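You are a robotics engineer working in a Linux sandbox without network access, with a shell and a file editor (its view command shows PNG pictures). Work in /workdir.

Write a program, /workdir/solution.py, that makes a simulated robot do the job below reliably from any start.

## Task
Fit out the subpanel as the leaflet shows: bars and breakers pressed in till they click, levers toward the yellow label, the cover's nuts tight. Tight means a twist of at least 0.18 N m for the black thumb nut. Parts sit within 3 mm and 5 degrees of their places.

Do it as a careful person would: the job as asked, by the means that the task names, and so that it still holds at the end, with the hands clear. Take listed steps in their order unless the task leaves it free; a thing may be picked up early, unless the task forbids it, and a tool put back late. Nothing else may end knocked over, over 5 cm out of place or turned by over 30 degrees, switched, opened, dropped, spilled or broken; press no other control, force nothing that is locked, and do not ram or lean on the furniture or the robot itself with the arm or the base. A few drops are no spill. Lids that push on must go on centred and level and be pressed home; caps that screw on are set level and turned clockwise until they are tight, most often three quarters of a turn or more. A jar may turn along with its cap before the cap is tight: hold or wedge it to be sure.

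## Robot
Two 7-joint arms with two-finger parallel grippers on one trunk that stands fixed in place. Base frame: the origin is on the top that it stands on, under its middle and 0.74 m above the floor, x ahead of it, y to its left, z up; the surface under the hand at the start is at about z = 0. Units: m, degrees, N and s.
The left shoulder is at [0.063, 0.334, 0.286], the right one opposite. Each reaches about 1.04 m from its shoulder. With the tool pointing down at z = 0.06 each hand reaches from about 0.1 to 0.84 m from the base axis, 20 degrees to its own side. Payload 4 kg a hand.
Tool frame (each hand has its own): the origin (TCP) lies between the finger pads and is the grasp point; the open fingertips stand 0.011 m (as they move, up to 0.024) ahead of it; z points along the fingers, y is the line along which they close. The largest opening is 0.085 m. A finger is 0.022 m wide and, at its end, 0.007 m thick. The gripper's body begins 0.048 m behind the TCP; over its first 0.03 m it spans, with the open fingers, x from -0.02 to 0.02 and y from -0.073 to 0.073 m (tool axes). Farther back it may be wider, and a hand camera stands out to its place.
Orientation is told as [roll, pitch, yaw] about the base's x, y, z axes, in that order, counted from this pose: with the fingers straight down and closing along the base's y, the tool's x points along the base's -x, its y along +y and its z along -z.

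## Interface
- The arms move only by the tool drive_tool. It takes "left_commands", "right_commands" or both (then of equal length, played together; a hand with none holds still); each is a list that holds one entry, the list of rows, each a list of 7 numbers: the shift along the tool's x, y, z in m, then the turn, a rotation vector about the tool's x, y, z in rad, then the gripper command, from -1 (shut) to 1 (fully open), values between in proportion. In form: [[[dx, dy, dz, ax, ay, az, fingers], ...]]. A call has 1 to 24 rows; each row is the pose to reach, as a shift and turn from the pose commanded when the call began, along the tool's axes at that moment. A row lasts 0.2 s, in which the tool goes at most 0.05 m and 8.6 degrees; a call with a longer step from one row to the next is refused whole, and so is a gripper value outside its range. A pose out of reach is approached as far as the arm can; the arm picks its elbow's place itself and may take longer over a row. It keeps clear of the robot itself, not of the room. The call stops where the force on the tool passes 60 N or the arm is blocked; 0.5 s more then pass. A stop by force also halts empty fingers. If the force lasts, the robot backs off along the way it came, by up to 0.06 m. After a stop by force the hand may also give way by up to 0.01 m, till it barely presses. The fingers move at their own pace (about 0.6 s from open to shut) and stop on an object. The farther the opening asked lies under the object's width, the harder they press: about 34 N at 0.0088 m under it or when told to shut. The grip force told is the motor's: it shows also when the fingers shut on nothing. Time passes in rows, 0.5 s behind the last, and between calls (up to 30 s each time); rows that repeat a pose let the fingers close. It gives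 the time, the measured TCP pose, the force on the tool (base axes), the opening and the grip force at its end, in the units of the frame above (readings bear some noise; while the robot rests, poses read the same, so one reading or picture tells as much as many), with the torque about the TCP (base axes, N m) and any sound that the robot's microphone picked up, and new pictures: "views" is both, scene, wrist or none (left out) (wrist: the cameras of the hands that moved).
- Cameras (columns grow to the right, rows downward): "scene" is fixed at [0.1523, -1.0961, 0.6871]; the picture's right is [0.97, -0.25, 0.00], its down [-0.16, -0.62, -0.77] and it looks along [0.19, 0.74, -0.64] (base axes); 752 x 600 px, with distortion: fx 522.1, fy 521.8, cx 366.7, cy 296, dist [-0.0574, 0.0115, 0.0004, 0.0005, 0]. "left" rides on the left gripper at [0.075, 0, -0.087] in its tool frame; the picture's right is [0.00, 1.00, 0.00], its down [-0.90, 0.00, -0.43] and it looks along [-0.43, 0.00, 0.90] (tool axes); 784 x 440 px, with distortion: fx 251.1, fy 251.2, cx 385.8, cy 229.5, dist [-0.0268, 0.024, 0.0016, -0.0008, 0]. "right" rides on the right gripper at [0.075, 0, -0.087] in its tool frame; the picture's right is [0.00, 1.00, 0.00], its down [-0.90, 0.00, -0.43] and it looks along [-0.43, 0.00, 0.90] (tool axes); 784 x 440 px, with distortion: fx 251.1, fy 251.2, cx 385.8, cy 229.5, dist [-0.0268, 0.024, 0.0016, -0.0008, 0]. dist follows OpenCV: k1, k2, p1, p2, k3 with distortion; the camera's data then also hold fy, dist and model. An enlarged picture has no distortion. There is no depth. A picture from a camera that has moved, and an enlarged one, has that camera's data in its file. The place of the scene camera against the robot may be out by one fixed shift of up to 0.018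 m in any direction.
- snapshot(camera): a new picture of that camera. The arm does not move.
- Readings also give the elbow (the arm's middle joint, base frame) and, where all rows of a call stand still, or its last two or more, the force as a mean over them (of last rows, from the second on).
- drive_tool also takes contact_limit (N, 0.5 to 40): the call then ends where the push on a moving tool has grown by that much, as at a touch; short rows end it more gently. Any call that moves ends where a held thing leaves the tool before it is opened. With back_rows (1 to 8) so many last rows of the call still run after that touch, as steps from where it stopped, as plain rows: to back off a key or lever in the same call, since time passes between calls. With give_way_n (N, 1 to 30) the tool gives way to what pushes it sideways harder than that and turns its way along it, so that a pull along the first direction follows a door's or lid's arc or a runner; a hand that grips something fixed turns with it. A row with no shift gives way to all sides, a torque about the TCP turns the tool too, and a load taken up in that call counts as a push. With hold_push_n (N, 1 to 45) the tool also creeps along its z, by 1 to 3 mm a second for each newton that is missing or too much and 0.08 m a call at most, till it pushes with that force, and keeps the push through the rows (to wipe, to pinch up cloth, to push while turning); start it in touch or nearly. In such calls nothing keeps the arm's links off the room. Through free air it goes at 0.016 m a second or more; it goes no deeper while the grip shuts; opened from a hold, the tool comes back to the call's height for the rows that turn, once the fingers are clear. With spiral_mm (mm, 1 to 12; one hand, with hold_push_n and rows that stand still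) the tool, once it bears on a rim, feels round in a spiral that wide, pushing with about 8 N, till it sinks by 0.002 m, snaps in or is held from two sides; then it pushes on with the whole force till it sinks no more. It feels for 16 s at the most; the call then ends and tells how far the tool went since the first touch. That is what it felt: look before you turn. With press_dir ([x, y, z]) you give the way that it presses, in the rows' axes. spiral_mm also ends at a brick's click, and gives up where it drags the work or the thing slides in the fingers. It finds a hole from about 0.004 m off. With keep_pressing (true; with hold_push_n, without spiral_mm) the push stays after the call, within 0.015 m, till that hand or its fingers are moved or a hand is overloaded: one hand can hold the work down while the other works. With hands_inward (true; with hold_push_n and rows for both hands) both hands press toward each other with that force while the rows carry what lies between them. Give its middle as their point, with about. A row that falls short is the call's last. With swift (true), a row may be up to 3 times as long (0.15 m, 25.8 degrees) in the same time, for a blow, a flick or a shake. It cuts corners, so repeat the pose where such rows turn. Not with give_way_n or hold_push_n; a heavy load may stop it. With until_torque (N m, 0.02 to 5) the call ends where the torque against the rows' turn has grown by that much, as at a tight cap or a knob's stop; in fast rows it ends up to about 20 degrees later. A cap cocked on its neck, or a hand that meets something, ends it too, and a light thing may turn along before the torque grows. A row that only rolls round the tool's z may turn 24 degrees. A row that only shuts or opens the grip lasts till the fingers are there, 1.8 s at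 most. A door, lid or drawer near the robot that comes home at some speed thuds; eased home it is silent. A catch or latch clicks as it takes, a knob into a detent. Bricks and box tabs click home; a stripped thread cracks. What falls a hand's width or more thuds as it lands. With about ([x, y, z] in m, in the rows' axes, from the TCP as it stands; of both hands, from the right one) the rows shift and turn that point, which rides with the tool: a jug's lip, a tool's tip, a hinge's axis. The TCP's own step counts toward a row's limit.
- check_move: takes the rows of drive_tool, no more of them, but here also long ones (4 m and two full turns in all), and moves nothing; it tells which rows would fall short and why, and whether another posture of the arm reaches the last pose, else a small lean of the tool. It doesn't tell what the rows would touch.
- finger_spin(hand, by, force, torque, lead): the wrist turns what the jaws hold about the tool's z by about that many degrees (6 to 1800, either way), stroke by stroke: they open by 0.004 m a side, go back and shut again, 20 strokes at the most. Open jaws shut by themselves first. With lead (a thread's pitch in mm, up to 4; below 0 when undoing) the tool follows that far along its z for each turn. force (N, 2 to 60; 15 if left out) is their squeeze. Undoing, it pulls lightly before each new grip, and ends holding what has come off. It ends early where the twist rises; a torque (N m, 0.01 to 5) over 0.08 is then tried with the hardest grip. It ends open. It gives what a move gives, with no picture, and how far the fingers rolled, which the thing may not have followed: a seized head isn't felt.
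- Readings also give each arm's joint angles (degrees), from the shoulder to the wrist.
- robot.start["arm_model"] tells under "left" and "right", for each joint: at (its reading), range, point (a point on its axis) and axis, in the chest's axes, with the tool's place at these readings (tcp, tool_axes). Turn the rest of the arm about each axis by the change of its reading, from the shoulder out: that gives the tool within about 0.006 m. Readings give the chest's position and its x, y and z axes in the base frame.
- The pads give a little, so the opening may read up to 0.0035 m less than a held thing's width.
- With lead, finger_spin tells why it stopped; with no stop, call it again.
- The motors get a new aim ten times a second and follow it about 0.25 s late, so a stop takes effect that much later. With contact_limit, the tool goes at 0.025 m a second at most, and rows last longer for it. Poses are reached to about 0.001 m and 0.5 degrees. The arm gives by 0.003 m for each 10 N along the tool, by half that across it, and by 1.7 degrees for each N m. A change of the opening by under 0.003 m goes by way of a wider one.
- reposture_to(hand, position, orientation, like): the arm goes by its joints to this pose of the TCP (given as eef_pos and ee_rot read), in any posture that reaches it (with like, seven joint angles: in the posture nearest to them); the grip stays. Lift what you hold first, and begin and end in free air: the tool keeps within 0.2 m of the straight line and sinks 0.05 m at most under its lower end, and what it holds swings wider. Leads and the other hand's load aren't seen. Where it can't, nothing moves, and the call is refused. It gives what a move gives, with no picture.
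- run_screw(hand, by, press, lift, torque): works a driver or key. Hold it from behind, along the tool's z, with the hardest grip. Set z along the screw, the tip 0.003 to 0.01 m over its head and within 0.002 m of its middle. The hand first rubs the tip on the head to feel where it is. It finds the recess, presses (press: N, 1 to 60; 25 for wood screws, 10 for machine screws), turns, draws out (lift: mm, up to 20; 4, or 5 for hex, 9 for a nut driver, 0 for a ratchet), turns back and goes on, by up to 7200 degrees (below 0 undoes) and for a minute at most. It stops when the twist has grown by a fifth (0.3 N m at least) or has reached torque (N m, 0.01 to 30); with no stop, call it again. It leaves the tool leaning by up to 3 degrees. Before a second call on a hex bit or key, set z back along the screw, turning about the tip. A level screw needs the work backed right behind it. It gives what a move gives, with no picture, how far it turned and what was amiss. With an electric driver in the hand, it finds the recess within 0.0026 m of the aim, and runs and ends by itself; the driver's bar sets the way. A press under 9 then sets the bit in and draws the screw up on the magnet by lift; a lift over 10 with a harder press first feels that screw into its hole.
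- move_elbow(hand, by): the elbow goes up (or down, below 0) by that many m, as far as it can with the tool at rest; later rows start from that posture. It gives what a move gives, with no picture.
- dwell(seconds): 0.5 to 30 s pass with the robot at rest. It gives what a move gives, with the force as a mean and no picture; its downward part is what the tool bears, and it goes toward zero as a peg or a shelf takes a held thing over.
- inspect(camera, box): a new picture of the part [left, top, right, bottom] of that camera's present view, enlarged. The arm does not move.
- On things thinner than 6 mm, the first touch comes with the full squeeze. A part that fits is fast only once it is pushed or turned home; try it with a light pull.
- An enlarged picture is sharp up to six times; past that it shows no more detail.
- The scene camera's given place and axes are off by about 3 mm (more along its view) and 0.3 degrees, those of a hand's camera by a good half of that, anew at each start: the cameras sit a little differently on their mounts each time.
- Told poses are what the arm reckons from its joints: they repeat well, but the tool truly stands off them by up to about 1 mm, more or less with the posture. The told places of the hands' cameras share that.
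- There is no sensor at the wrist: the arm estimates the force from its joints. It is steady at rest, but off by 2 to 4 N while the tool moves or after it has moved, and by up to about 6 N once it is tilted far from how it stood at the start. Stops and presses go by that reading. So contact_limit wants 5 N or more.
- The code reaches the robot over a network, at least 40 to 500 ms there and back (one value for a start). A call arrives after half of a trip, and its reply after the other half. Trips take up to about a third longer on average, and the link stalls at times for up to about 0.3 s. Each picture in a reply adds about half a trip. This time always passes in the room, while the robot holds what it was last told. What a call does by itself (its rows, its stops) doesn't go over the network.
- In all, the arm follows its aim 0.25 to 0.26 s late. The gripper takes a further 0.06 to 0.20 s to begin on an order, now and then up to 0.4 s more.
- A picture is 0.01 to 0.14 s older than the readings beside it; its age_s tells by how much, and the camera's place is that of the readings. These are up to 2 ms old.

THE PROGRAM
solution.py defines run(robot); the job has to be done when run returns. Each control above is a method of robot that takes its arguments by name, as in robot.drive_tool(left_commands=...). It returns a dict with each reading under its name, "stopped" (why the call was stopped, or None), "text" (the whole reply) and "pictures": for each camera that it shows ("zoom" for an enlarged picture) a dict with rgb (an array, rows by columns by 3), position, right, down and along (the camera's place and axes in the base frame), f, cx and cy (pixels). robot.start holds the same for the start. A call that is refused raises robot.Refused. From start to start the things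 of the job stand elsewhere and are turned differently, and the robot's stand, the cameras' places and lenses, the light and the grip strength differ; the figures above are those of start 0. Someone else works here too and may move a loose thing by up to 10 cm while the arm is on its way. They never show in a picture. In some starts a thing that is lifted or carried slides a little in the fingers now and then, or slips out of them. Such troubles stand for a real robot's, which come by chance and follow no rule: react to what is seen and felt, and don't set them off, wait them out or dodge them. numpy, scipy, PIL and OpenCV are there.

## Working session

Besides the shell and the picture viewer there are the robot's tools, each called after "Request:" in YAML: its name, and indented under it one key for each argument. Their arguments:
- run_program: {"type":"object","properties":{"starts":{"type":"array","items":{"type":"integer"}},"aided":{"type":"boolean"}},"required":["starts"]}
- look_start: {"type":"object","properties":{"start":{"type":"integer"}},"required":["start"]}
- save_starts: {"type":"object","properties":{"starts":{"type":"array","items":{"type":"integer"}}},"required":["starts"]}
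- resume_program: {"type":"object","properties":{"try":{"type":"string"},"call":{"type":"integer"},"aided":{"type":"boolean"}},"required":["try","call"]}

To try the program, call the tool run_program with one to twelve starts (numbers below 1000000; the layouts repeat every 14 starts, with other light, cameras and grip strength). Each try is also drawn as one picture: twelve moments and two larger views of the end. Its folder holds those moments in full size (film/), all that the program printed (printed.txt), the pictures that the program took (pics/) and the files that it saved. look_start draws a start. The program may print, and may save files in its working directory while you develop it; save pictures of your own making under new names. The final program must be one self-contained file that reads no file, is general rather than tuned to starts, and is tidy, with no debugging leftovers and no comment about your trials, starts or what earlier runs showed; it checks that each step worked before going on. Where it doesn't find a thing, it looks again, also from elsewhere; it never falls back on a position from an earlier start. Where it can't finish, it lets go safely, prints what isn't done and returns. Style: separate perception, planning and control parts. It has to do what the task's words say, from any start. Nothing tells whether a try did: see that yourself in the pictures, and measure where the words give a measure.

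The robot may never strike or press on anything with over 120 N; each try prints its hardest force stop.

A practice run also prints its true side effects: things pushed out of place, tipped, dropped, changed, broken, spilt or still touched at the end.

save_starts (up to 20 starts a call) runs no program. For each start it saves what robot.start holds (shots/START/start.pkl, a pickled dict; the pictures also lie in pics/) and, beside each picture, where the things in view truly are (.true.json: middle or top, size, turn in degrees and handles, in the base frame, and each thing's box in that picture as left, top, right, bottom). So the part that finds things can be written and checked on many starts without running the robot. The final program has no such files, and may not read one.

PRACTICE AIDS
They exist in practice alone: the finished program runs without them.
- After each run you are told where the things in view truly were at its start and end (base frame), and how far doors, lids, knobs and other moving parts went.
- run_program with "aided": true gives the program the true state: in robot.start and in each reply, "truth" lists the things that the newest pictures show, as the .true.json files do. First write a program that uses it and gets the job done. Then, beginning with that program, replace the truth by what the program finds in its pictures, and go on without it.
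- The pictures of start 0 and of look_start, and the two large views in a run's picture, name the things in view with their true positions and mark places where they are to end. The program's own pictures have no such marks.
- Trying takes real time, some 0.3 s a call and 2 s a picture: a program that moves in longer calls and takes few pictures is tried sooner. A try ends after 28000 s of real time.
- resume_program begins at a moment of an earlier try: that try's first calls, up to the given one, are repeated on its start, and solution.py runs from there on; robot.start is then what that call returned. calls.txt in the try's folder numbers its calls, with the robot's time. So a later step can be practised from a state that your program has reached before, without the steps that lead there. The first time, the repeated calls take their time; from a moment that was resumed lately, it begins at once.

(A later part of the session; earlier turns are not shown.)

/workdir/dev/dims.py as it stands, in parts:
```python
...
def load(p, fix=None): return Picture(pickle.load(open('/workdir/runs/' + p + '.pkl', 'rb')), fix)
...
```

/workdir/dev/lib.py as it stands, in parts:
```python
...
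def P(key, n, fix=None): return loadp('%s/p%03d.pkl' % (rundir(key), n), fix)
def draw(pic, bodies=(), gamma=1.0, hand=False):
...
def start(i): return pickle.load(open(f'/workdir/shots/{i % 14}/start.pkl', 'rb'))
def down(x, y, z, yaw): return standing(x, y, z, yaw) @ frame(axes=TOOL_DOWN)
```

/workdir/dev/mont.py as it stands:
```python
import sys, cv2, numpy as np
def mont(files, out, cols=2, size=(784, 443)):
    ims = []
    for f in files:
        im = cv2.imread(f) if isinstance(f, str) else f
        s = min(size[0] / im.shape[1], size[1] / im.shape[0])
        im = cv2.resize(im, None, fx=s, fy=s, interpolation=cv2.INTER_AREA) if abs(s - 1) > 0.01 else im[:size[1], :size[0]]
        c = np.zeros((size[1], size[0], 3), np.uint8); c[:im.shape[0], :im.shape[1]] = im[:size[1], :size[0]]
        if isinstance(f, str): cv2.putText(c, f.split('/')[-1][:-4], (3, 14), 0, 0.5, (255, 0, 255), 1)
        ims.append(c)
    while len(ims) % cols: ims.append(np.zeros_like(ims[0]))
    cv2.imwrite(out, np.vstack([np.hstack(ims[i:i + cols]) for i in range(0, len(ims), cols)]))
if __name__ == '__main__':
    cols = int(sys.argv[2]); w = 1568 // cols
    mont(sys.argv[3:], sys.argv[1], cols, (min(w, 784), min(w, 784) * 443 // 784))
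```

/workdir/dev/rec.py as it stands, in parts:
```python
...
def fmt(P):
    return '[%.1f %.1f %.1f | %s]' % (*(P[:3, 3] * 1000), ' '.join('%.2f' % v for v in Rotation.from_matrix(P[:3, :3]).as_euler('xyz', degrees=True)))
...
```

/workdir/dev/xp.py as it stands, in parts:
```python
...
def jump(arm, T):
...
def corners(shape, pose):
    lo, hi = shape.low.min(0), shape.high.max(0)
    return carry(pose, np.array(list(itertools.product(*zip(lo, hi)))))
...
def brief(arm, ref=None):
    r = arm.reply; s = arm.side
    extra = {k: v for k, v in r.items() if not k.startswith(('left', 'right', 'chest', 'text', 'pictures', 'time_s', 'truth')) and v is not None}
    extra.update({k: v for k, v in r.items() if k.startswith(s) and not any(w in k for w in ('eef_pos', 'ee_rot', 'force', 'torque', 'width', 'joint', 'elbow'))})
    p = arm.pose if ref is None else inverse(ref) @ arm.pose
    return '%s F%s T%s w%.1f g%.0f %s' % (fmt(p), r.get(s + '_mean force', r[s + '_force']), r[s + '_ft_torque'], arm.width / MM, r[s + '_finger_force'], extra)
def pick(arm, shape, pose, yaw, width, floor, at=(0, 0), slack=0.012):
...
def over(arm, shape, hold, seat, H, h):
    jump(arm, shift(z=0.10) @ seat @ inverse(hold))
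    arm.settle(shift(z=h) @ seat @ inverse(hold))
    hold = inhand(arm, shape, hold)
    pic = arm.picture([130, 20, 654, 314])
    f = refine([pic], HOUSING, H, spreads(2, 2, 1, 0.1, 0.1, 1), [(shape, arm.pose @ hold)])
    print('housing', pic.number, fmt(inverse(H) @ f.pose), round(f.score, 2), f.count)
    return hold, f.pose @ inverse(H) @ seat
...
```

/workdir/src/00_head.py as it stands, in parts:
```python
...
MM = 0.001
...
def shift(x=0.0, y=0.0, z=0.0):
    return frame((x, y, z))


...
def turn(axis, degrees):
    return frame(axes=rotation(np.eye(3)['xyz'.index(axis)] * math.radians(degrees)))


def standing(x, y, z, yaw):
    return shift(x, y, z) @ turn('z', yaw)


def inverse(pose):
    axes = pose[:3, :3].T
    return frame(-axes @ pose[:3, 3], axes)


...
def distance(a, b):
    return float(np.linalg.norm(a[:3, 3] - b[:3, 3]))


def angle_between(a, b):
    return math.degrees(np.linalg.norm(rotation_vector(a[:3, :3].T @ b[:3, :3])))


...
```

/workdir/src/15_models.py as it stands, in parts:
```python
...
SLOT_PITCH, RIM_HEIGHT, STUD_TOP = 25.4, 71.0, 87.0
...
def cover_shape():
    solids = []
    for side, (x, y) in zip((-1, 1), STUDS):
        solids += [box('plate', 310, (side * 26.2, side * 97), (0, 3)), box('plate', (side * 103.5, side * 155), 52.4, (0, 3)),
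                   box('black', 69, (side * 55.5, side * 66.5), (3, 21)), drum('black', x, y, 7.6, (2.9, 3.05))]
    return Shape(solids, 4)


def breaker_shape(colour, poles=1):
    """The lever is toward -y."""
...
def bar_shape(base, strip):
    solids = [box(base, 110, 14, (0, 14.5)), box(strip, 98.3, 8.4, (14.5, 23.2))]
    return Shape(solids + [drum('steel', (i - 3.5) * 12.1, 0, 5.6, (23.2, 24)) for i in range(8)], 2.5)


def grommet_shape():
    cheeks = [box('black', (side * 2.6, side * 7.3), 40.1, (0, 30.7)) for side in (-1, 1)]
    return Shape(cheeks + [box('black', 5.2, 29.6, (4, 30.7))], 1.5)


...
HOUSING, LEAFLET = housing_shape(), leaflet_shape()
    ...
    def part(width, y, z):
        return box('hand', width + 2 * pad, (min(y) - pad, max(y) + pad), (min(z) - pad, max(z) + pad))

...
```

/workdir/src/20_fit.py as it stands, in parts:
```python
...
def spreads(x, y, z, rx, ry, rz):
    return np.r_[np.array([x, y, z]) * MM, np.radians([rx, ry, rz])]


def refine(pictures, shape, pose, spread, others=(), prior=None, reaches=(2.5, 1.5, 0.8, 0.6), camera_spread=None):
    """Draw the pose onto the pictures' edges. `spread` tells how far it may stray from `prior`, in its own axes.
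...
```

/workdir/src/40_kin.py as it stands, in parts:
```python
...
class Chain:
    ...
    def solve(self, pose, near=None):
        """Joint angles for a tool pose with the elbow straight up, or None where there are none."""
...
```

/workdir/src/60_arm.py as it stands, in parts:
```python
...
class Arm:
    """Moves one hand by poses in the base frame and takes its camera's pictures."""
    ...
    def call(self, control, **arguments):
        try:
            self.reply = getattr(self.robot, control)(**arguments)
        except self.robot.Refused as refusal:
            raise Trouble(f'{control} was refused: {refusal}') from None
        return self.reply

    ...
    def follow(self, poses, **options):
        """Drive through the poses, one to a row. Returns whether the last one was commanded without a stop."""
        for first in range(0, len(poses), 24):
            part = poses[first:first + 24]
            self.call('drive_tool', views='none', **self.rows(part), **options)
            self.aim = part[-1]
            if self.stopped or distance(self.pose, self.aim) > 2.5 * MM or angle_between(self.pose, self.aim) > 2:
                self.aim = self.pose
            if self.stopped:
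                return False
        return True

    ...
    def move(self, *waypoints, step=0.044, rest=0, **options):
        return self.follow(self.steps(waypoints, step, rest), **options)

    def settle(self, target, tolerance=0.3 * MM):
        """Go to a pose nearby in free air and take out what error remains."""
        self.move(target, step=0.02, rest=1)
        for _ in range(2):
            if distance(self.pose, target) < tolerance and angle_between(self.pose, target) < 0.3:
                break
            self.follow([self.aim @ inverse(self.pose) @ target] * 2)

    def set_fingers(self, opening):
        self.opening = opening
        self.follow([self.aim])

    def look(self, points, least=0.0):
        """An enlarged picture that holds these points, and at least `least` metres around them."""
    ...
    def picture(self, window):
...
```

```bash
cd /workdir && cat dev/rec.py dev/xp.py dev/x1.py dev/lib.py dev/build.py dev/x_survey.py
```

```text
import pickle, time
_n = [0]
_t = {}
_pic0 = Arm.picture
def _picture(self, window):
    t0 = time.time()
    p = _pic0(self, window)
    _t['pic'] = _t.get('pic', 0) + time.time() - t0
    _n[0] += 1
    p.number = _n[0]
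    with open('p%03d.pkl' % _n[0], 'wb') as f:
        pickle.dump(dict(jpg=cv2.imencode('.webp', p.rgb[..., ::-1], [cv2.IMWRITE_WEBP_QUALITY, 96])[1], position=p.told[:3, 3], right=p.told[:3, 0], down=p.told[:3, 1], along=p.told[:3, 2], f=p.focal[0], cx=p.centre[0], cy=p.centre[1], fix=p.fix.copy(), tool=p.tool, width=self.width, side=self.side, time=self.reply['time_s']), f)
    return p
Arm.picture = _picture
_call0 = Arm.call
def _call(self, control, **a):
    t0 = time.time()
    try:
        return _call0(self, control, **a)
    finally:
        _t['call'] = _t.get('call', 0) + time.time() - t0
        _t['n'] = _t.get('n', 0) + 1
Arm.call = _call
def fmt(P):
    return '[%.1f %.1f %.1f | %s]' % (*(P[:3, 3] * 1000), ' '.join('%.2f' % v for v in Rotation.from_matrix(P[:3, :3]).as_euler('xyz', degrees=True)))
def said(arm):
    keep = [l for l in arm.reply['text'].split('\n') if not l.startswith(('left' if arm.side == 'right' else 'right', 'chest')) and 'elbow' not in l and 'joints allow' not in l]
    return ' ; '.join(keep).replace(arm.side + '_', '')
def jpath(arm, target, n=16):
    q0 = arm.joints; q1 = arm.chain.solve(target)
    ps = [arm.chain.forward(q0 + (q1 - q0) * s)[0] for s in np.linspace(0, 1, n + 1)[1:-1]]
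    ok = arm.move(*ps, target, rest=1)
    print('  go', arm.side, np.degrees(q1).round(), np.degrees(arm.joints).round(), arm.stopped, arm.reply['time_s'])
def down(x, y, z, yaw): return standing(x, y, z, yaw) @ frame(axes=TOOL_DOWN)

FLAT = spreads(5, 5, 0.3, 0.1, 0.1, 5)
def jump(arm, T):
    q = arm.chain.solve(T)
    if q is None: print('NO IK', fmt(T)); return arm.move(T)
    d = np.degrees(q - arm.joints)
    if abs(d[6]) > np.abs(d[:6]).max() + 30:
        q0 = arm.joints.copy(); n = math.ceil(abs(d[6]) / 22)
        s = np.sign(arm.chain.forward(q0)[2][6] @ arm.pose[:3, 2])
        arm.follow([arm.aim @ turn('z', s * d[6] * (i + 1) / n) for i in range(n)])
    t0 = arm.reply['time_s']
    arm.call('reposture_to', hand=arm.side, position=T[:3, 3].tolist(), orientation=Rotation.from_matrix(T[:3, :3] @ TOOL_DOWN).as_euler('xyz', degrees=True).tolist(), like=np.degrees(q).tolist())
    arm.aim = T
    if arm.stopped or np.abs(arm.joints - q).max() > 0.3: print('  jump', np.degrees(q).round(), np.degrees(arm.joints).round(), arm.stopped)
def corners(shape, pose):
    lo, hi = shape.low.min(0), shape.high.max(0)
    return carry(pose, np.array(list(itertools.product(*zip(lo, hi)))))
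def calibrate(arm, H, views):
    pics = []
    for x, y, yaw in views:
        jump(arm, down(x, y, 0.24, yaw)); arm.move(arm.aim, rest=1)
        pics.append(arm.look(corners(HOUSING, H)))
    f = vote(pics[:1], HOUSING, H, twists(x=(6, 1), y=(6, 1), rz=(2, 0.5)))
    f = refine(pics, HOUSING, f.pose, spreads(5, 5, 0.01, 0.01, 0.01, 3), reaches=(4, 3, 2, 1, 0.7, 0.6), camera_spread=spreads(2, 2, 3, 0.3, 0.3, 0.3))
    print('calib', arm.side, fmt(f.pose), round(f.score, 2), (arm.camera_fix[:3] / MM).round(2), np.degrees(arm.camera_fix[3:]).round(2))
    return f.pose
def brief(arm, ref=None):
    r = arm.reply; s = arm.side
    extra = {k: v for k, v in r.items() if not k.startswith(('left', 'right', 'chest', 'text', 'pictures', 'time_s', 'truth')) and v is not None}
    extra.update({k: v for k, v in r.items() if k.startswith(s) and not any(w in k for w in ('eef_pos', 'ee_rot', 'force', 'torque', 'width', 'joint', 'elbow'))})
    p = arm.pose if ref is None else inverse(ref) @ arm.pose
    return '%s F%s T%s w%.1f g%.0f %s' % (fmt(p), r.get(s + '_mean force', r[s + '_force']), r[s + '_ft_torque'], arm.width / MM, r[s + '_finger_force'], extra)
def pick(arm, shape, pose, yaw, width, floor, at=(0, 0), slack=0.012):
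    def grasp(pose): return pose @ standing(at[0], at[1], floor + fingertip(width), yaw) @ frame(axes=TOOL_DOWN)
    arm.opening = min(FULL_OPENING, width + slack)
    jump(arm, shift(z=0.11) @ grasp(pose)); arm.move(arm.aim, rest=2)
    pic = arm.look(corners(shape, pose), 0.012)
    f = vote([pic], shape, pose, twists(x=(6, 1), y=(6, 1), rz=(4, 1)))
    f = refine([pic], shape, f.pose, FLAT)
    print('seen', pic.number, fmt(f.pose), round(f.score, 2))
    G = grasp(f.pose)
    arm.move(shift(z=0.02) @ G); arm.move(G, contact_limit=8, rest=1)
    print(' down', brief(arm, G))
    arm.set_fingers(0.0)
    print(' shut', brief(arm, G))
    hold = inverse(arm.pose) @ f.pose
    arm.move(shift(z=0.13) @ G)
    print(' up', brief(arm, shift(z=0.13) @ G))
    return hold
def inhand(arm, shape, hold, others=(), pts=None):
    P = arm.pose @ hold
    pic = arm.look(corners(shape, P) if pts is None else carry(P, pts), 0.006)
    f = refine([pic], shape, P, spreads(2, 2, 1, 1, 1, 1), others)
    print('in hand', pic.number, fmt(inverse(P) @ f.pose), round(f.score, 2), f.count, (f.spread[:3] / MM).round(2), np.degrees(f.spread[3:]).round(2))
    return inverse(arm.pose) @ f.pose
def over(arm, shape, hold, seat, H, h):
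    jump(arm, shift(z=0.10) @ seat @ inverse(hold))
    arm.settle(shift(z=h) @ seat @ inverse(hold))
    hold = inhand(arm, shape, hold)
    pic = arm.picture([130, 20, 654, 314])
    f = refine([pic], HOUSING, H, spreads(2, 2, 1, 0.1, 0.1, 1), [(shape, arm.pose @ hold)])
    print('housing', pic.number, fmt(inverse(H) @ f.pose), round(f.score, 2), f.count)
    return hold, f.pose @ inverse(H) @ seat
def probe(arm, T, zs, limit=45):
    for z in zs:
        arm.follow([shift(z=z * MM) @ T] * 3)
        print('  z', z, brief(arm, T))
        if arm.stopped or abs(arm.reading('force')[2]) > limit: break

def run(robot):
    L, R = Arm(robot, 'left'), Arm(robot, 'right')
    H = calibrate(R, standing(0.346, 0.22, 0, -91), [(0.32, 0.2, 90), (0.30, 0.2, 180), (0.34, 0.17, -90)][::-1])
    bar = bar_shape('white', 'steel')
    hold = pick(R, bar, standing(0.189, -0.015, 0, 160), 0, 0.0084, 0.0152, slack=0.014)
    seat = H @ standing(0, 0.0661, 0.026, 180)
    hold, seat = over(R, bar, hold, seat, H, 0.02)
    T = seat @ inverse(hold)
    R.settle(shift(z=0.012) @ T); print(brief(R, T))
    probe(R, T, [9, 7, 5, 3, 1, -1, -3, -5, -7, -9, -11])
    R.aim = R.pose; R.move(shift(z=0.001) @ R.pose); R.set_fingers(0.014); print(brief(R, T))
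    R.move(shift(z=0.09) @ T, rest=1)
    pic = R.look(corners(bar, seat), 0.015)
    print(fmt(inverse(H) @ refine([pic], bar, seat, spreads(2, 2, 4, 2, 2, 2), [(HOUSING, H)], reaches=(4, 2, 1, 0.6)).pose), pic.number)
    R.move(shift(z=0.17) @ T); jump(R, down(0.4, -0.3, 0.26, 180))
    HL = calibrate(L, H, [(0.36, 0.30, -90), (0.33, 0.22, 180), (0.38, 0.16, 90)])
    dbl = breaker_shape('green', 2)
    hold = pick(L, dbl, standing(0.33, 0.478, 0.004, -90), 180, 0.0498, 0.041)
    seat = HL @ standing(-3 * SLOT_PITCH * MM, 0, 0.0295, 0)
    hold, seat = over(L, dbl, hold, seat, HL, 0.018)
    T = seat @ inverse(hold)
    L.settle(shift(z=0.012) @ T); print(brief(L, T))
    probe(L, T, [9, 7, 5, 3, 1, -1, -3, -5, -7, -9, -11, -13])
    L.aim = L.pose; L.move(shift(z=0.001) @ L.pose); L.set_fingers(0.062); print(brief(L, T))
    L.move(shift(z=0.07) @ T, rest=1)
    pic = L.look(corners(dbl, seat), 0.015)
    print(fmt(inverse(HL) @ refine([pic], dbl, seat, spreads(2, 2, 4, 2, 2, 2), [(HOUSING, HL)], reaches=(4, 2, 1, 0.6)).pose), pic.number)
    print(_t)
import sys, pickle, glob, json, time
sys.path.insert(0, '/workdir/dev')
from build import source
from mont import mont
exec(compile(source(), 'solution', 'exec'))
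def loadp(f, fix=None):
    d = pickle.load(open(f, 'rb'))
    d['rgb'] = cv2.imdecode(d['jpg'], 1)[..., ::-1].copy()
    p = Picture(d, d['fix'] if fix is None else fix, [(gripper_shape(round(d['width'] / MM), camera=False, pad=1.5), d['tool'])])
    p.tool = d['tool']; p.side = d['side']; p.width = d['width']; p.name = f
    return p
def rundir(key): return sorted(glob.glob('/workdir/runs/*%s' % key))[-1] if not key[0].isdigit() else sorted(glob.glob('/workdir/runs/%s*' % key))[-1]
def P(key, n, fix=None): return loadp('%s/p%03d.pkl' % (rundir(key), n), fix)
def draw(pic, bodies=(), gamma=1.0, hand=False):
    im = (255 * (pic.rgb[..., ::-1] / 255.) ** gamma).astype(np.uint8).copy()
    for i, (shape, pose) in enumerate(bodies):
        o = Outline(pic, shape, pose, [b for j, b in enumerate(bodies) if j != i])
        for p in o.pixels: cv2.circle(im, tuple(np.round(p * 8).astype(int)), 8, (0, 255, 0), -1, cv2.LINE_AA, 3)
    if hand:
        u, v = np.meshgrid(np.arange(0, 784, 2), np.arange(0, im.shape[0], 2))
        m = np.isfinite(cast(pic.hand, pic.eye, pic.rays(np.stack([u, v], -1).reshape(-1, 2)))[0]).reshape(u.shape).astype(np.uint8)
        for c in cv2.findContours(m, cv2.RETR_LIST, cv2.CHAIN_APPROX_NONE)[0]: cv2.polylines(im, [c * 2], True, (255, 0, 255))
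    cv2.putText(im, pic.name.split('/')[-1][:-4], (3, 14), 0, 0.5, (255, 0, 255), 1)
    return im
def fmt(P):
    return '[%.1f %.1f %.1f | %s]' % (*(P[:3, 3] * 1000), ' '.join('%.2f' % v for v in Rotation.from_matrix(P[:3, :3]).as_euler('xyz', degrees=True)))
def truth(i):
    seen = {}
    for c in ['scene', 'left', 'right']:
        for t in json.load(open(f'/workdir/shots/{i % 14}/pics/000_{c}.true.json'))['things']:
            if 'size' in t: seen[(t['name'], tuple(t['centre']))] = t
    return list(seen.values())
def start(i): return pickle.load(open(f'/workdir/shots/{i % 14}/start.pkl', 'rb'))
def down(x, y, z, yaw): return standing(x, y, z, yaw) @ frame(axes=TOOL_DOWN)
import sys, glob
def source(extra=()):
    return ''.join(open(f).read() for f in sorted(glob.glob('/workdir/src/*.py')) + ['/workdir/dev/%s.py' % e for e in extra])
if __name__ == '__main__':
    open('/workdir/solution.py', 'w').write(source(sys.argv[1:]))
    compile(source(sys.argv[1:]), 'solution.py', 'exec')

def run(robot):
    t0 = time.time()
    arms = [Arm(robot, 'left'), Arm(robot, 'right')]
    arms.sort(key=lambda a: abs(a.pose[1, 3]))
    for a in arms:
        s = 1 if a.side == 'left' else -1
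        jpath(a, down(0.32, s * 0.62, 0.34, -90 * s))
    for a in arms:
        s = 1 if a.side == 'left' else -1
        a.reply = a.call('dwell', seconds=0.5)
        for x, y in [(0.32, 0.695), (0.34, 0.43), (0.32, 0.165)]:
            jpath(a, down(x, s * (y - 0.075), 0.34, -90 * s))
            a.picture([392 - 255, 0, 392 + 255, 286])
        jpath(a, down(0.25, s * 0.62, 0.34, -90 * s))
    print(_t, time.time() - t0)
```

```bash
cd /workdir && cut -c1-200 runs/007_start3/calls.txt | head -90; ls runs/007_start3 runs/007_start3/pics | head -60
```

```text
1 1.9 s drive_tool
2 5.8 s reposture_to
3 6.8 s drive_tool
4 6.9 s inspect
5 8.8 s drive_tool
6 12.7 s reposture_to
7 13.7 s drive_tool
8 13.8 s inspect
9 15.6 s drive_tool
10 19.5 s reposture_to
11 20.6 s drive_tool
12 20.7 s inspect
13 25.6 s reposture_to
14 27.4 s drive_tool
15 27.5 s inspect
16 29.2 s drive_tool
17 30.8 s drive_tool
18 32.0 s drive_tool
19 33.6 s drive_tool
20 37.7 s reposture_to
21 39.7 s drive_tool
22 40.7 s drive_tool
23 41.7 s drive_tool
24 41.8 s inspect
25 42.0 s inspect
26 43.1 s drive_tool
27 44.1 s drive_tool
28 45.1 s drive_tool
29 46.3 s drive_tool
30 47.5 s drive_tool
31 48.7 s drive_tool
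32 49.9 s drive_tool
33 51.1 s drive_tool
34 52.3 s drive_tool
35 53.5 s drive_tool
36 54.7 s drive_tool
37 55.5 s drive_tool
38 57.1 s drive_tool
39 58.3 s drive_tool
40 58.4 s inspect
41 60.1 s drive_tool
42 63.2 s drive_tool
43 67.3 s reposture_to
44 71.9 s reposture_to
45 72.9 s drive_tool
46 72.9 s inspect
47 74.9 s drive_tool
48 78.3 s reposture_to
49 79.3 s drive_tool
50 79.4 s inspect
51 81.5 s drive_tool
52 84.7 s reposture_to
53 85.7 s drive_tool
54 85.8 s inspect
55 90.3 s reposture_to
56 91.9 s drive_tool
57 92.0 s inspect
58 93.7 s drive_tool
59 95.3 s drive_tool
60 97.0 s drive_tool
61 98.6 s drive_tool
62 101.1 s reposture_to
63 103.3 s drive_tool
64 103.4 s inspect
65 103.7 s inspect
66 104.8 s drive_tool
67 105.8 s drive_tool
68 106.8 s drive_tool
69 108.0 s drive_tool
70 109.2 s drive_tool
71 110.4 s drive_tool
72 111.6 s drive_tool
73 112.8 s drive_tool
74 114.0 s drive_tool
75 115.2 s drive_tool
76 116.3 s drive_tool
77 117.5 s drive_tool
78 118.6 s drive_tool
79 119.3 s drive_tool
80 120.8 s drive_tool
81 122.0 s drive_tool
82 122.1 s inspect
runs/007_start3:
calls.txt
film
film.png
p001.pkl
p002.pkl
p003.pkl
p004.pkl
p005.pkl
p006.pkl
p007.pkl
p008.pkl
p009.pkl
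p010.pkl
p011.pkl
p012.pkl
p013.pkl
p014.pkl
pics
printed.txt
solution.py

runs/007_start3/pics:
000_left.json
000_left.png
000_right.json
000_right.png
000_scene.json
000_scene.png
005_zoom.json
005_zoom.png
010_zoom.json
010_zoom.png
015_zoom.json
015_zoom.png
019_zoom.json
019_zoom.png
030_zoom.json
030_zoom.png
031_zoom.json
031_zoom.png
049_zoom.json
049_zoom.png
058_zoom.json
058_zoom.png
063_zoom.json
063_zoom.png
068_zoom.json
068_zoom.png
072_zoom.json
072_zoom.png
081_zoom.json
081_zoom.png
082_zoom.json
082_zoom.png
102_zoom.json
102_zoom.png
```

```bash
cd /workdir && cat > dev/x2.py <<'EOF'

def run(robot):
    print(list(robot.start))
    s0 = pickle.load(open('/workdir/shots/3/start.pkl', 'rb'))
    cur = dict(robot.start); robot.start = {**s0, **{k: v for k, v in cur.items() if k != 'pictures'}}
    R = Arm(robot, 'right'); R.opening = 0
    R.camera_fix[:] = spreads(0.28, 1.8, -2.74, -0.12, -0.07, 0.23)
    H = standing(0.3456, 0.2209, 0, -90.79)
    bar = bar_shape('white', 'steel'); seat = H @ standing(0, 0.0661, 0.032, 180)
    T = R.pose
    def raw(dz, n=3, g=-1, **o):
        R.call('drive_tool', right_commands=[[[0, 0, dz * MM, 0, 0, 0, g]] * n], views='none', **o)
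        print(dz, o, brief(R, T), R.reply['time_s'])
    raw(10, 1, contact_limit=8)
    print(R.reply['text'])
    raw(0, 5, hold_push_n=20)
    print(R.reply['text'])
    raw(0, 3)
    raw(-1, 3)
    raw(-1, 3)
    raw(-1, 3)
    raw(3, 3)
    raw(0, 1, g=2 * 0.016 / 0.0853 - 1)
    raw(-30, 3, g=2 * 0.016 / 0.0853 - 1)
    R.aim = R.pose; R.opening = 0.04
    R.move(shift(z=0.03) @ R.aim, rest=1)
    pic = R.look(corners(bar, seat), 0.015)
    print(fmt(inverse(H) @ refine([pic], bar, seat, spreads(2, 2, 4, 2, 2, 2), [(HOUSING, H)], reaches=(4, 2, 1, 0.6)).pose), pic.number)
EOF
python3 dev/build.py rec xp x2
```

```text
(no output)
```

Request:
resume_program:
  try: "007_start3"
  call: 27

```text
start 3: the program ran to its end; ended at 57 s after 11 calls; force stops 0; side effects: none; picture: runs/008_start3/film.png
truly, at the start (base frame, m): subpanel housing middle [0.346, 0.22, 0.044], turned -91.0 degrees; cable grommet middle [0.043, 0.603, 0.015], turned -112.0 degrees; cable grommet middle [0.126, 0.213, 0.015], turned 173.0 degrees; subpanel cover middle [0.287, -0.211, 0.015], turned 2.0 degrees; green double breaker middle [0.33, 0.478, 0.037], turned -90.0 degrees; red breaker middle [0.239, 0.47, 0.037], turned 37.0 degrees; yellow breaker middle [0.425, 0.514, 0.037], turned -90.0 degrees; blue breaker middle [0.096, 0.521, 0.033], turned 68.0 degrees; red breaker middle [0.4, 0.749, 0.033], turned 8.0 degrees; blue breaker middle [0.333, 0.555, 0.037], turned 176.0 degrees; yellow breaker middle [0.328, 0.735, 0.033], turned 75.0 degrees; white neutral bar middle [0.189, -0.015, 0.012], turned 160.0 degrees; green ground bar middle [0.206, 0.703, 0.012], turned 143.0 degrees; black thumb nut middle [0.189, 0.609, 0.015], turned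 88.0 degrees; black thumb nut middle [0.153, 0.413, 0.011], turned 159.0 degrees; subpanel leaflet middle [0.59, 0.168, 0.133], turned -89.0 degrees
truly, at the end (base frame, m): subpanel housing middle [0.346, 0.22, 0.044], turned -91.0 degrees; cable grommet middle [0.043, 0.603, 0.015], turned -112.0 degrees; cable grommet middle [0.126, 0.213, 0.015], turned 173.0 degrees; subpanel cover middle [0.287, -0.211, 0.015], turned 2.0 degrees; green double breaker middle [0.33, 0.478, 0.037], turned -90.0 degrees; red breaker middle [0.239, 0.47, 0.037], turned 37.0 degrees; yellow breaker middle [0.425, 0.514, 0.037], turned -90.0 degrees; blue breaker middle [0.096, 0.521, 0.033], turned 68.0 degrees; red breaker middle [0.4, 0.749, 0.033], turned 8.0 degrees; blue breaker middle [0.333, 0.555, 0.037], turned 176.0 degrees; yellow breaker middle [0.328, 0.735, 0.033], turned 75.0 degrees; white neutral bar middle [0.412, 0.219, 0.044], turned 89.0 degrees; green ground bar middle [0.206, 0.703, 0.012], turned 143.0 degrees; black thumb nut middle [0.189, 0.609, 0.015], turned 88.0 degrees; black thumb nut middle [0.153, 0.413, 0.011], turned 159.0 degrees; subpanel leaflet middle [0.59, 0.168, 0.133], turned -89.0 degrees
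 [-0.28, -0.1, 0.15]
left_gripper_width: 0.0853
left_finger_force: 0.0
left_joint angles: [-81.2, 23.2, 12.9, 80.8, -5.2, 76.6, -85.9]
left_elbow: [0.0799, 0.496, 0.672]
right_eef_pos: [0.4119, 0.221, 0.0727]
right_ee_rot: [0.2, -0.3, 89.1]
right_force: [0.8, 1.8, 2.6]
right_ft_torque: [-0.34, -0.05, -0.06]
right_gripper_width: 0.0089
right_finger_force: 27.5
right_joint angles: [57.9, 59.2, 2.0, 53.0, -2.2, 67.6, -147.0]
right_elbow: [0.2559, -0.0262, 0.501]
right joints allow a turn about the tool's z of: [40.0, -350.0]
chest position: [0.0002, -0.0, 0.2858]
chest axes: [[1.0, 0.0, 0.0], [0.0, 1.0, 0.0], [0.0, 0.0, 1.0]]
heard: snap
stopped in row 1 (right hand): the force on the tool changed by as much as was asked; the commanded pose now lies on the row's line, as far along as the tool got
0 {'hold_push_n': 20} [0.3 -0.5 6.7 | 0.10 0.20 0.00] F[-3.02, -4.51, 16.07] T[-0.46, 0.05, -0.06] w8.9 g28 {} 47.0
time_s: 47.0
left_eef_pos: [0.0644, 0.8012, 0.2894]
left_ee_rot: [0.0, 0.0, 0.1]
left_force: [-0.7, -0.1, -1.3]
left_mean force: [-0.33, 0.29, -0.87]
left_ft_torque: [-0.12, -0.03, 0.14]
left_gripper_width: 0.0853
left_finger_force: 0.1
left_joint angles: [-81.2, 23.2, 12.9, 80.8, -5.2, 76.6, -85.9]
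left_elbow: [0.0799, 0.496, 0.672]
right_eef_pos: [0.412, 0.221, 0.0727]
right_ee_rot: [0.2, -0.3, 89.1]
right_force: [-4.3, -6.3, 20.5]
right_mean force: [-3.02, -4.51, 16.07]
right_ft_torque: [-0.46, 0.05, -0.06]
right_gripper_width: 0.0089
right_finger_force: 27.9
right_joint angles: [57.9, 59.2, 2.0, 52.9, -2.3, 67.7, -146.9]
right_elbow: [0.257, -0.026, 0.5008]
right joints allow a turn about the tool's z of: [40.0, -350.0]
chest position: [0.0001, -0.0, 0.2858]
chest axes: [[1.0, 0.0, 0.0003], [0.0, 1.0, 0.0001], [-0.0003, -0.0001, 1.0]]
0 {} [0.3 -0.5 6.7 | 0.10 0.10 0.00] F[-4.28, -6.4, 20.56] T[-0.46, 0.08, -0.07] w8.9 g28 {} 48.2
-1 {} [0.3 -0.5 6.7 | 0.10 0.10 0.00] F[-3.55, -5.67, 19.14] T[-0.44, 0.1, -0.07] w8.9 g28 {} 49.4
-1 {} [0.3 -0.5 6.7 | 0.10 0.10 0.00] F[-2.95, -4.96, 17.81] T[-0.42, 0.13, -0.05] w8.9 g28 {} 50.6
-1 {} [0.3 -0.5 6.7 | 0.10 0.10 0.00] F[-2.41, -4.63, 16.49] T[-0.33, 0.17, -0.07] w8.9 g28 {} 51.9
3 {} [0.3 -0.5 6.7 | 0.10 0.10 0.00] F[-2.82, -6.13, 19.3] T[-0.35, 0.23, -0.05] w8.9 g28 {} 53.1
0 {} [0.4 -0.4 6.8 | 0.10 0.10 0.00] F[0.69, 0.0, 2.12] T[-0.09, 0.02, -0.13] w15.9 g0 {} 54.7
-30 {} [0.2 -0.1 -10.7 | 0.10 0.00 -0.00] F[0.45, 0.49, 0.84] T[0.02, -0.09, 0.02] w15.9 g0 {} 55.9
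[0.3 66.5 36.9 | -2.56 0.09 179.83] 1
```

```bash
cd /workdir && cat > /tmp/v.py <<'EOF'
import sys; sys.path.insert(0, '/workdir/dev')
from lib import *
H = standing(0.3456, 0.2209, 0, -90.79)
bar = bar_shape('white', 'steel'); seat = H @ standing(0, 0.0661, 0.032, 180)
p = P('008', 1); q = P('007', 7)
cv2.imwrite('/tmp/a.png', np.vstack([np.hstack([draw(p), draw(p, [(bar, seat), (HOUSING, H)])]), np.hstack([draw(q), draw(q, [(bar, seat), (HOUSING, H)])])]))
EOF
rm -f /tmp/a.png; python3 /tmp/v.py
```

```text
(no output)
```

View /tmp/a.png

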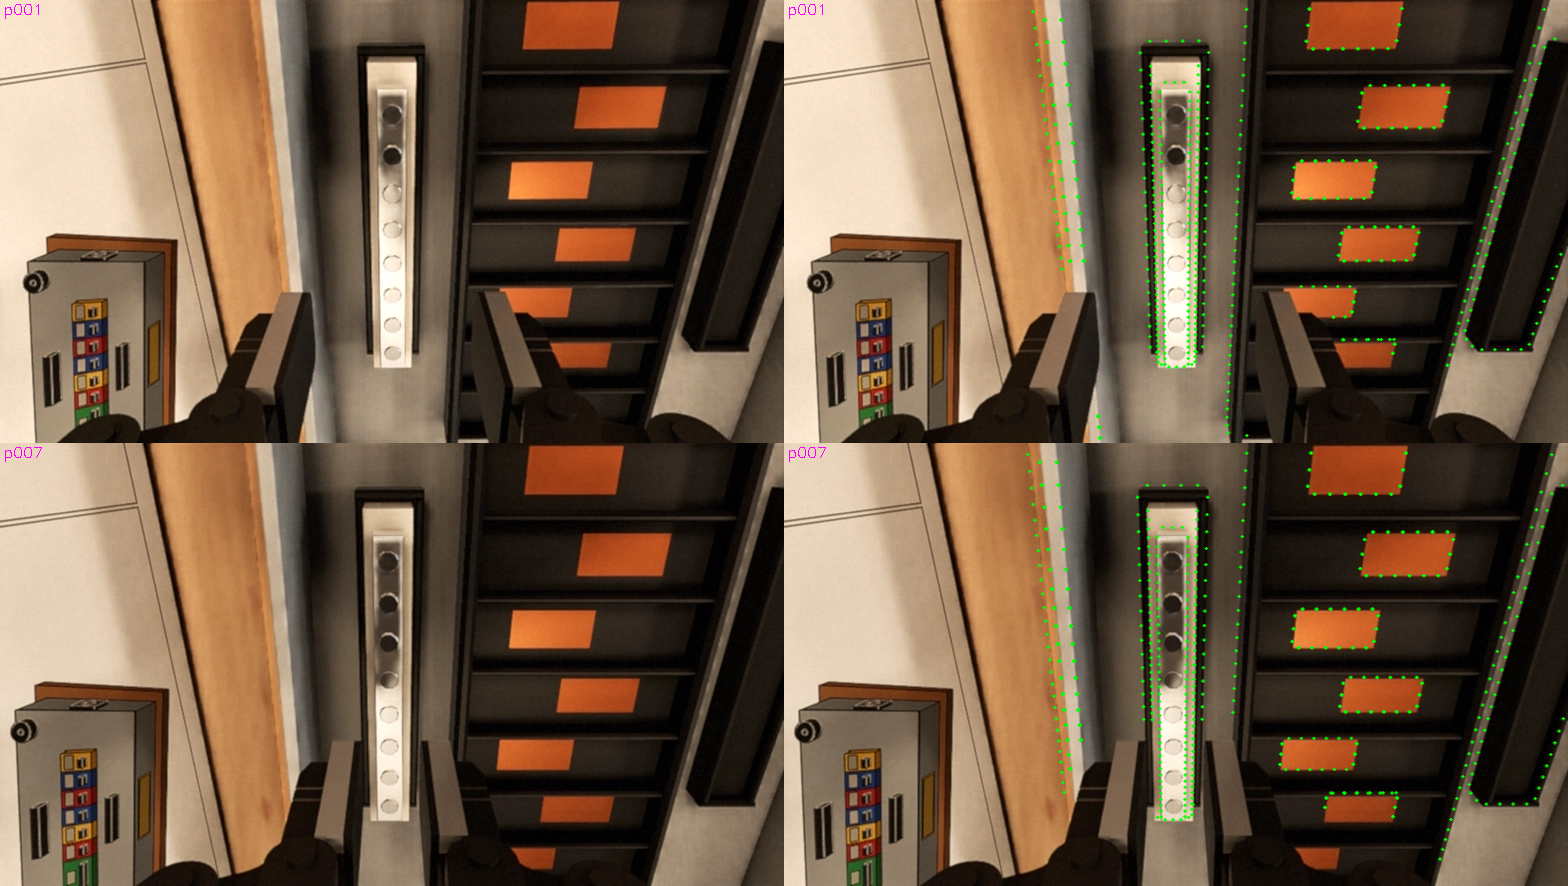

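```bash
cd /workdir && python3 - <<'EOF'
import re
s = open('src/60_arm.py').read()
s = s.replace("""            self.aim = part[-1]
            if self.stopped or distance(self.pose, self.aim) > 2.5 * MM or angle_between(self.pose, self.aim) > 2:
                self.aim = self.pose
            if self.stopped:
                return False
""", """            self.aim = self.pose if self.stopped else part[-1]
            if self.stopped:
                return False
""")
open('src/60_arm.py', 'w').write(s)
EOF
cat >> dev/xp.py <<'EOF'
def resumed(robot, n):
    s0 = pickle.load(open('/workdir/shots/%d/start.pkl' % n, 'rb'))
    cur = dict(robot.start); robot.start = {**s0, **{k: v for k, v in cur.items() if k != 'pictures'}}
def press(arm, T, limit, deep=0.012):
    arm.move(shift(z=-deep) @ T, step=0.0016, contact_limit=limit)
    print(' press', limit, brief(arm, T)[:150], arm.reply.get('heard'))
EOF
cat > dev/x3.py <<'EOF'

def run(robot):
    resumed(robot, 3)
    L, R = Arm(robot, 'left'), Arm(robot, 'right')
    R.camera_fix[:] = spreads(0.28, 1.8, -2.74, -0.12, -0.07, 0.23)
    L.camera_fix[:] = spreads(0.23, 0.43, 0.33, 0.14, -0.16, 0.08)
    H = standing(0.3455, 0.2207, 0, -90.8)
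    L.opening = 0.062
    L.move(shift(z=0.07) @ L.aim)
    b = breaker_shape('red')
    hold = pick(L, b, standing(0.239, 0.47, 0.004, 37), 180, 0.0498, 0.041)
    seat = H @ standing(-1.5 * SLOT_PITCH * MM, 0, 0.0295, 0)
    hold, seat = over(L, b, hold, seat, H, 0.06)
    T = seat @ inverse(hold)
    L.settle(shift(z=0.058) @ T); print(brief(L, T))
    L.move(shift(z=0.008) @ T, contact_limit=8); print(brief(L, T))
    press(L, T, 8)
    if not L.reply.get('heard'): press(L, T, 15)
    if not L.reply.get('heard'): press(L, T, 25)
    L.set_fingers(0.062); print(brief(L, T))
    L.move(shift(z=0.14) @ T)
    g = grommet_shape()
    hold = pick(L, g, standing(0.043, 0.603, 0.0, -112), 90, 0.0146, 0.014, slack=0.016)
    seat = H @ standing(-0.1531, 0, 0.0404, 0)
    if L.chain.solve(shift(z=0.1) @ seat @ inverse(hold)) is None: seat = seat @ turn('z', 180)
    hold, seat = over(L, g, hold, seat, H, 0.036)
    T = seat @ inverse(hold)
    L.settle(shift(z=0.034) @ T); print(brief(L, T))
    for z in (30, 28, 26, 22, 14, 6, 2, 0, -2, -4, -6):
        L.move(shift(z=z * MM) @ T, step=0.002, rest=2, contact_limit=12)
        print('  z', z, brief(L, T)[:170], L.reply.get('heard'))
        if L.stopped: break
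    L.look(corners(g, L.pose @ hold), 0.01)
    L.set_fingers(0.03); print(brief(L, T))
    L.move(shift(z=0.04) @ T, rest=1)
    L.look(corners(g, seat), 0.01)
    L.move(shift(z=0.16) @ T)
    jump(L, down(0.25, 0.6, 0.25, -90))
    c = cover_shape()
    C = standing(0.287, -0.211, 0.004, 2)
    hold = pick(R, c, C, 180, 0.011, 0.005, at=(0, -0.061), slack=0.016)
    print(fmt(hold))
    P = R.pose @ hold
    pic = R.picture([60, 0, 724, 374])
    f = refine([pic], c, P, spreads(2, 2, 2, 3, 2, 1), reaches=(6, 4, 2, 1, 0.7))
    print('cover in hand', pic.number, fmt(inverse(P) @ f.pose), f.score, f.spread[:3] / MM, np.degrees(f.spread[3:]))
    print(_t)
EOF
python3 dev/build.py rec xp x3
```

```text
(no output)
```

Request:
resume_program:
  try: "007_start3"
  call: 82

```text
start 3: the program ran to its end; ended at 218 s after 63 calls; force stops 1, the hardest at 65 N; side effects: sp cover is still touched; picture: runs/009_start3/film.png
truly, at the start (base frame, m): subpanel housing middle [0.346, 0.22, 0.044], turned -91.0 degrees; cable grommet middle [0.043, 0.603, 0.015], turned -112.0 degrees; cable grommet middle [0.126, 0.213, 0.015], turned 173.0 degrees; subpanel cover middle [0.287, -0.211, 0.015], turned 2.0 degrees; green double breaker middle [0.33, 0.478, 0.037], turned -90.0 degrees; red breaker middle [0.239, 0.47, 0.037], turned 37.0 degrees; yellow breaker middle [0.425, 0.514, 0.037], turned -90.0 degrees; blue breaker middle [0.096, 0.521, 0.033], turned 68.0 degrees; red breaker middle [0.4, 0.749, 0.033], turned 8.0 degrees; blue breaker middle [0.333, 0.555, 0.037], turned 176.0 degrees; yellow breaker middle [0.328, 0.735, 0.033], turned 75.0 degrees; white neutral bar middle [0.189, -0.015, 0.012], turned 160.0 degrees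; green ground bar middle [0.206, 0.703, 0.012], turned 143.0 degrees; black thumb nut middle [0.189, 0.609, 0.015], turned 88.0 degrees; black thumb nut middle [0.153, 0.413, 0.011], turned 159.0 degrees; subpanel leaflet middle [0.59, 0.168, 0.133], turned -89.0 degrees
truly, at the end (base frame, m): subpanel housing middle [0.345, 0.22, 0.044], turned -91.0 degrees; cable grommet middle [0.348, 0.373, 0.056], turned 90.0 degrees; cable grommet middle [0.126, 0.213, 0.015], turned 173.0 degrees; subpanel cover middle [0.286, -0.211, 0.144], turned 2.0 degrees; green double breaker middle [0.346, 0.296, 0.063], turned -91.0 degrees; red breaker middle [0.346, 0.258, 0.063], turned -91.0 degrees; yellow breaker middle [0.425, 0.514, 0.037], turned -90.0 degrees; blue breaker middle [0.096, 0.521, 0.033], turned 68.0 degrees; red breaker middle [0.4, 0.749, 0.033], turned 8.0 degrees; blue breaker middle [0.333, 0.555, 0.037], turned 176.0 degrees; yellow breaker middle [0.328, 0.735, 0.033], turned 75.0 degrees; white neutral bar middle [0.412, 0.22, 0.044], turned 89.0 degrees; green ground bar middle [0.206, 0.703, 0.012], turned 143.0 degrees; black thumb nut middle [0.189, 0.609, 0.015], turned 88.0 degrees; black thumb nut middle [0.153, 0.413, 0.011], turned 159.0 degrees; brown cover tray middle [0.287, -0.211, 0.007], turned -88.0 degrees
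.6 0.0 -34.2 | 0.01 -0.41 0.09] F[-0.8, -0.9, -0.9] T[0.09, -0.21, 0.14] w15.1 g27 {'stops so far': '1, the hardest at 65 N'}
  z 30 [-0.2 -0.5 -30.1 | 0.31 -0.01 0.08] F[0.22, -3.41, -0.49] T[0.71, -0.01, -0.08] w15.1 g28 {'stops so far': '1, the hardest at 65 N'} None
  z 28 [-0.2 -0.4 -27.8 | 0.31 -0.01 0.08] F[-0.32, -2.97, 0.1] T[0.53, 0.0, 0.02] w15.1 g28 {'stops so far': '1, the hardest at 65 N'} None
  z 26 [-0.3 -0.4 -25.9 | 0.31 -0.01 0.08] F[-0.4, -1.13, 2.02] T[0.06, 0.0, 0.12] w15.1 g28 {'stops so far': '1, the hardest at 65 N'} None
  z 22 [0.2 -0.4 -22.4 | 0.31 -0.01 0.08] F[0.06, -2.02, 1.27] T[0.3, -0.03, 0.23] w15.1 g28 {'stops so far': '1, the hardest at 65 N'} None
  z 14 [-0.3 -0.2 -13.6 | 0.31 -0.01 0.08] F[-0.05, -0.33, 0.78] T[0.04, -0.13, 0.31] w15.1 g28 {'stops so far': '1, the hardest at 65 N'} None
  z 6 [0.1 0.0 -6.0 | 0.31 -0.01 0.08] F[-2.85, -0.77, -0.05] T[0.17, -0.45, 0.24] w15.1 g28 {'stops so far': '1, the hardest at 65 N'} None
  z 2 [0.4 -0.2 -2.3 | 0.31 -0.01 0.08] F[-1.37, -0.55, 0.34] T[0.06, -0.19, 0.1] w15.1 g27 {'stops so far': '1, the hardest at 65 N'} None
  z 0 [0.4 0.1 -1.3 | 0.31 -0.01 0.08] F[-1.98, -1.19, 2.96] T[0.11, -0.13, 0.08] w15.1 g28 {'stops so far': '1, the hardest at 65 N'} None
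  z -2 [0.5 0.1 -1.3 | 0.31 -0.01 0.08] F[-2.67, -1.31, 8.37] T[0.09, -0.1, 0.03] w15.1 g28 {'stops so far': '1, the hardest at 65 N'} None
  z -4 [0.7 0.1 -1.2 | 0.31 0.09 0.08] F[-3.19, -0.64, 14.12] T[-0.08, -0.05, 0.04] w15.1 g28 {'stops so far': '1, the hardest at 65 N'} None
  z -6 [0.7 0.1 -1.2 | 0.31 0.19 0.08] F[-2.46, -1.03, 19.35] T[-0.09, -0.01, 0.04] w15.1 g27 {'stops so far': '1, the hardest at 65 N'} None
[0.6 0.1 -1.3 | 0.31 -0.01 0.08] F[1.05, 0.64, -0.06] T[-0.21, 0.25, 0.0] w30.0 g0 {'stops so far': '1, the hardest at 65 N'}
seen 9 [286.2 -211.0 3.8 | -0.00 -0.01 1.51] 0.95
 down [0.3 0.0 0.4 | 0.20 -0.21 -0.29] F[0.1, 0.0, 2.8] T[0.02, -0.2, -0.09] w27.3 g0 {'stops so far': '1, the hardest at 65 N'}
 shut [0.3 0.0 -0.7 | 0.20 -0.11 -0.19] F[-0.23, 0.04, 1.81] T[-0.17, -0.31, -0.18] w11.9 g28 {'stops so far': '1, the hardest at 65 N'}
 up [-0.5 0.0 -0.3 | -0.10 -0.11 -0.09] F[-0.1, -1.2, -2.2] T[0.07, -0.28, -0.09] w11.9 g28 {'stops so far': '1, the hardest at 65 N'}
[-0.1 -60.9 30.5 | 179.80 0.11 0.19]
cover in hand 10 [0.3 0.6 -0.1 | 0.19 -0.04 0.04] 0.815540830320615 [0.16516302 0.15305333 0.2477798 ] [0.17784718 0.21597742 0.13351572]
{'call': 138.49689722061157, 'n': 53, 'pic': 18.711795806884766}
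```

```bash
cd /workdir && sed "s/{'stops so far': '1, the hardest at 65 N'}//" runs/009_start3/printed.txt | head -20 | cut -c1-260; tail -3 runs/009_start3/calls.txt; cat > /tmp/v.py <<'EOF'
import sys; sys.path.insert(0, '/workdir/dev')
from lib import *
ims = [draw(P('009', n), gamma=0.7) for n in (4, 5, 6, 7, 8, 10)]
cv2.imwrite('/tmp/a.png', np.vstack([np.hstack(ims[i:i+2]) for i in (0, 2, 4)]))
EOF
rm -f /tmp/a.png; python3 /tmp/v.py
```

```text
  jump [-38.   0.   0. 134.   0.  45.   1.] [-17.  -0.  22. 135.  -0.  46.   2.] None
seen 1 [238.9 469.7 3.8 | 0.02 0.05 37.36] 0.95
 down [0.8 0.5 0.3 | -0.12 0.05 0.16] F[-0.4, 0.6, -0.7] T[-0.1, 0.1, 0.11] w62.4 g0 
 shut [0.5 0.4 -0.2 | -0.02 0.15 0.16] F[-0.72, 0.73, 0.85] T[-0.26, -0.12, -0.05] w50.0 g28 
 up [0.5 -0.2 -0.8 | -0.02 0.25 0.16] F[-0.9, -0.1, -2.4] T[-0.01, -0.23, -0.06] w50.0 g28 
in hand 2 [-0.9 -0.5 0.1 | -0.04 0.32 0.01] 0.73 165 [0.23 0.19 0.27] [0.22 0.33 0.29]
housing 3 [0.1 -0.2 0.4 | -0.03 0.01 0.04] 0.97 779
[0.6 -0.0 -57.9 | -0.29 0.24 -0.03] F[0.3, -0.9, 2.8] T[0.07, 0.12, 0.1] w50.0 g28 
[0.1 0.5 -8.3 | 0.01 -0.16 -0.03] F[-1.7, -1.0, 0.3] T[0.22, -0.19, 0.08] w50.0 g27 
 press 8 [-0.4 0.1 -0.4 | 0.01 -0.26 -0.03] F[-0.8, -2.2, -0.5] T[0.37, -0.2, 0.25] w50.0 g28 {'stopped': "stopped in row 9 (left hand): the force on the tool  snap
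[-0.5 -0.1 -1.7 | 0.01 -0.26 -0.03] F[-0.68, -2.82, -0.08] T[0.48, -0.08, 0.16] w62.4 g0 
seen 4 [42.8 603.0 -0.0 | 0.01 0.01 -111.81] 0.65
 down [-0.2 0.0 0.3 | 0.21 -0.09 -0.01] F[-0.6, -1.5, -0.1] T[0.05, -0.06, 0.09] w30.5 g0 
 shut [-0.1 0.1 0.3 | 0.21 -0.09 -0.01] F[-0.98, -1.11, -0.43] T[-0.06, -0.23, 0.11] w15.1 g28 
 up [-0.0 0.4 -0.8 | 0.11 0.01 -0.01] F[-1.9, -0.9, 1.5] T[0.13, -0.26, -0.02] w15.1 g28 
in hand 5 [0.1 -0.3 0.2 | 0.02 0.39 -0.65] 0.68 72 [0.19 0.61 0.68] [0.97 0.5  0.42]
housing 6 [0.6 -0.1 -0.4 | -0.02 -0.00 0.02] 0.58 658
[0.6 0.0 -34.2 | 0.01 -0.41 0.09] F[-0.8, -0.9, -0.9] T[0.09, -0.21, 0.14] w15.1 g27 
  z 30 [-0.2 -0.5 -30.1 | 0.31 -0.01 0.08] F[0.22, -3.41, -0.49] T[0.71, -0.01, -0.08] w15.1 g28  None
  z 28 [-0.2 -0.4 -27.8 | 0.31 -0.01 0.08] F[-0.32, -2.97, 0.1] T[0.53, 0.0, 0.02] w15.1 g28  None
143 216.2 s drive_tool
144 217.8 s drive_tool
145 217.9 s inspect
```

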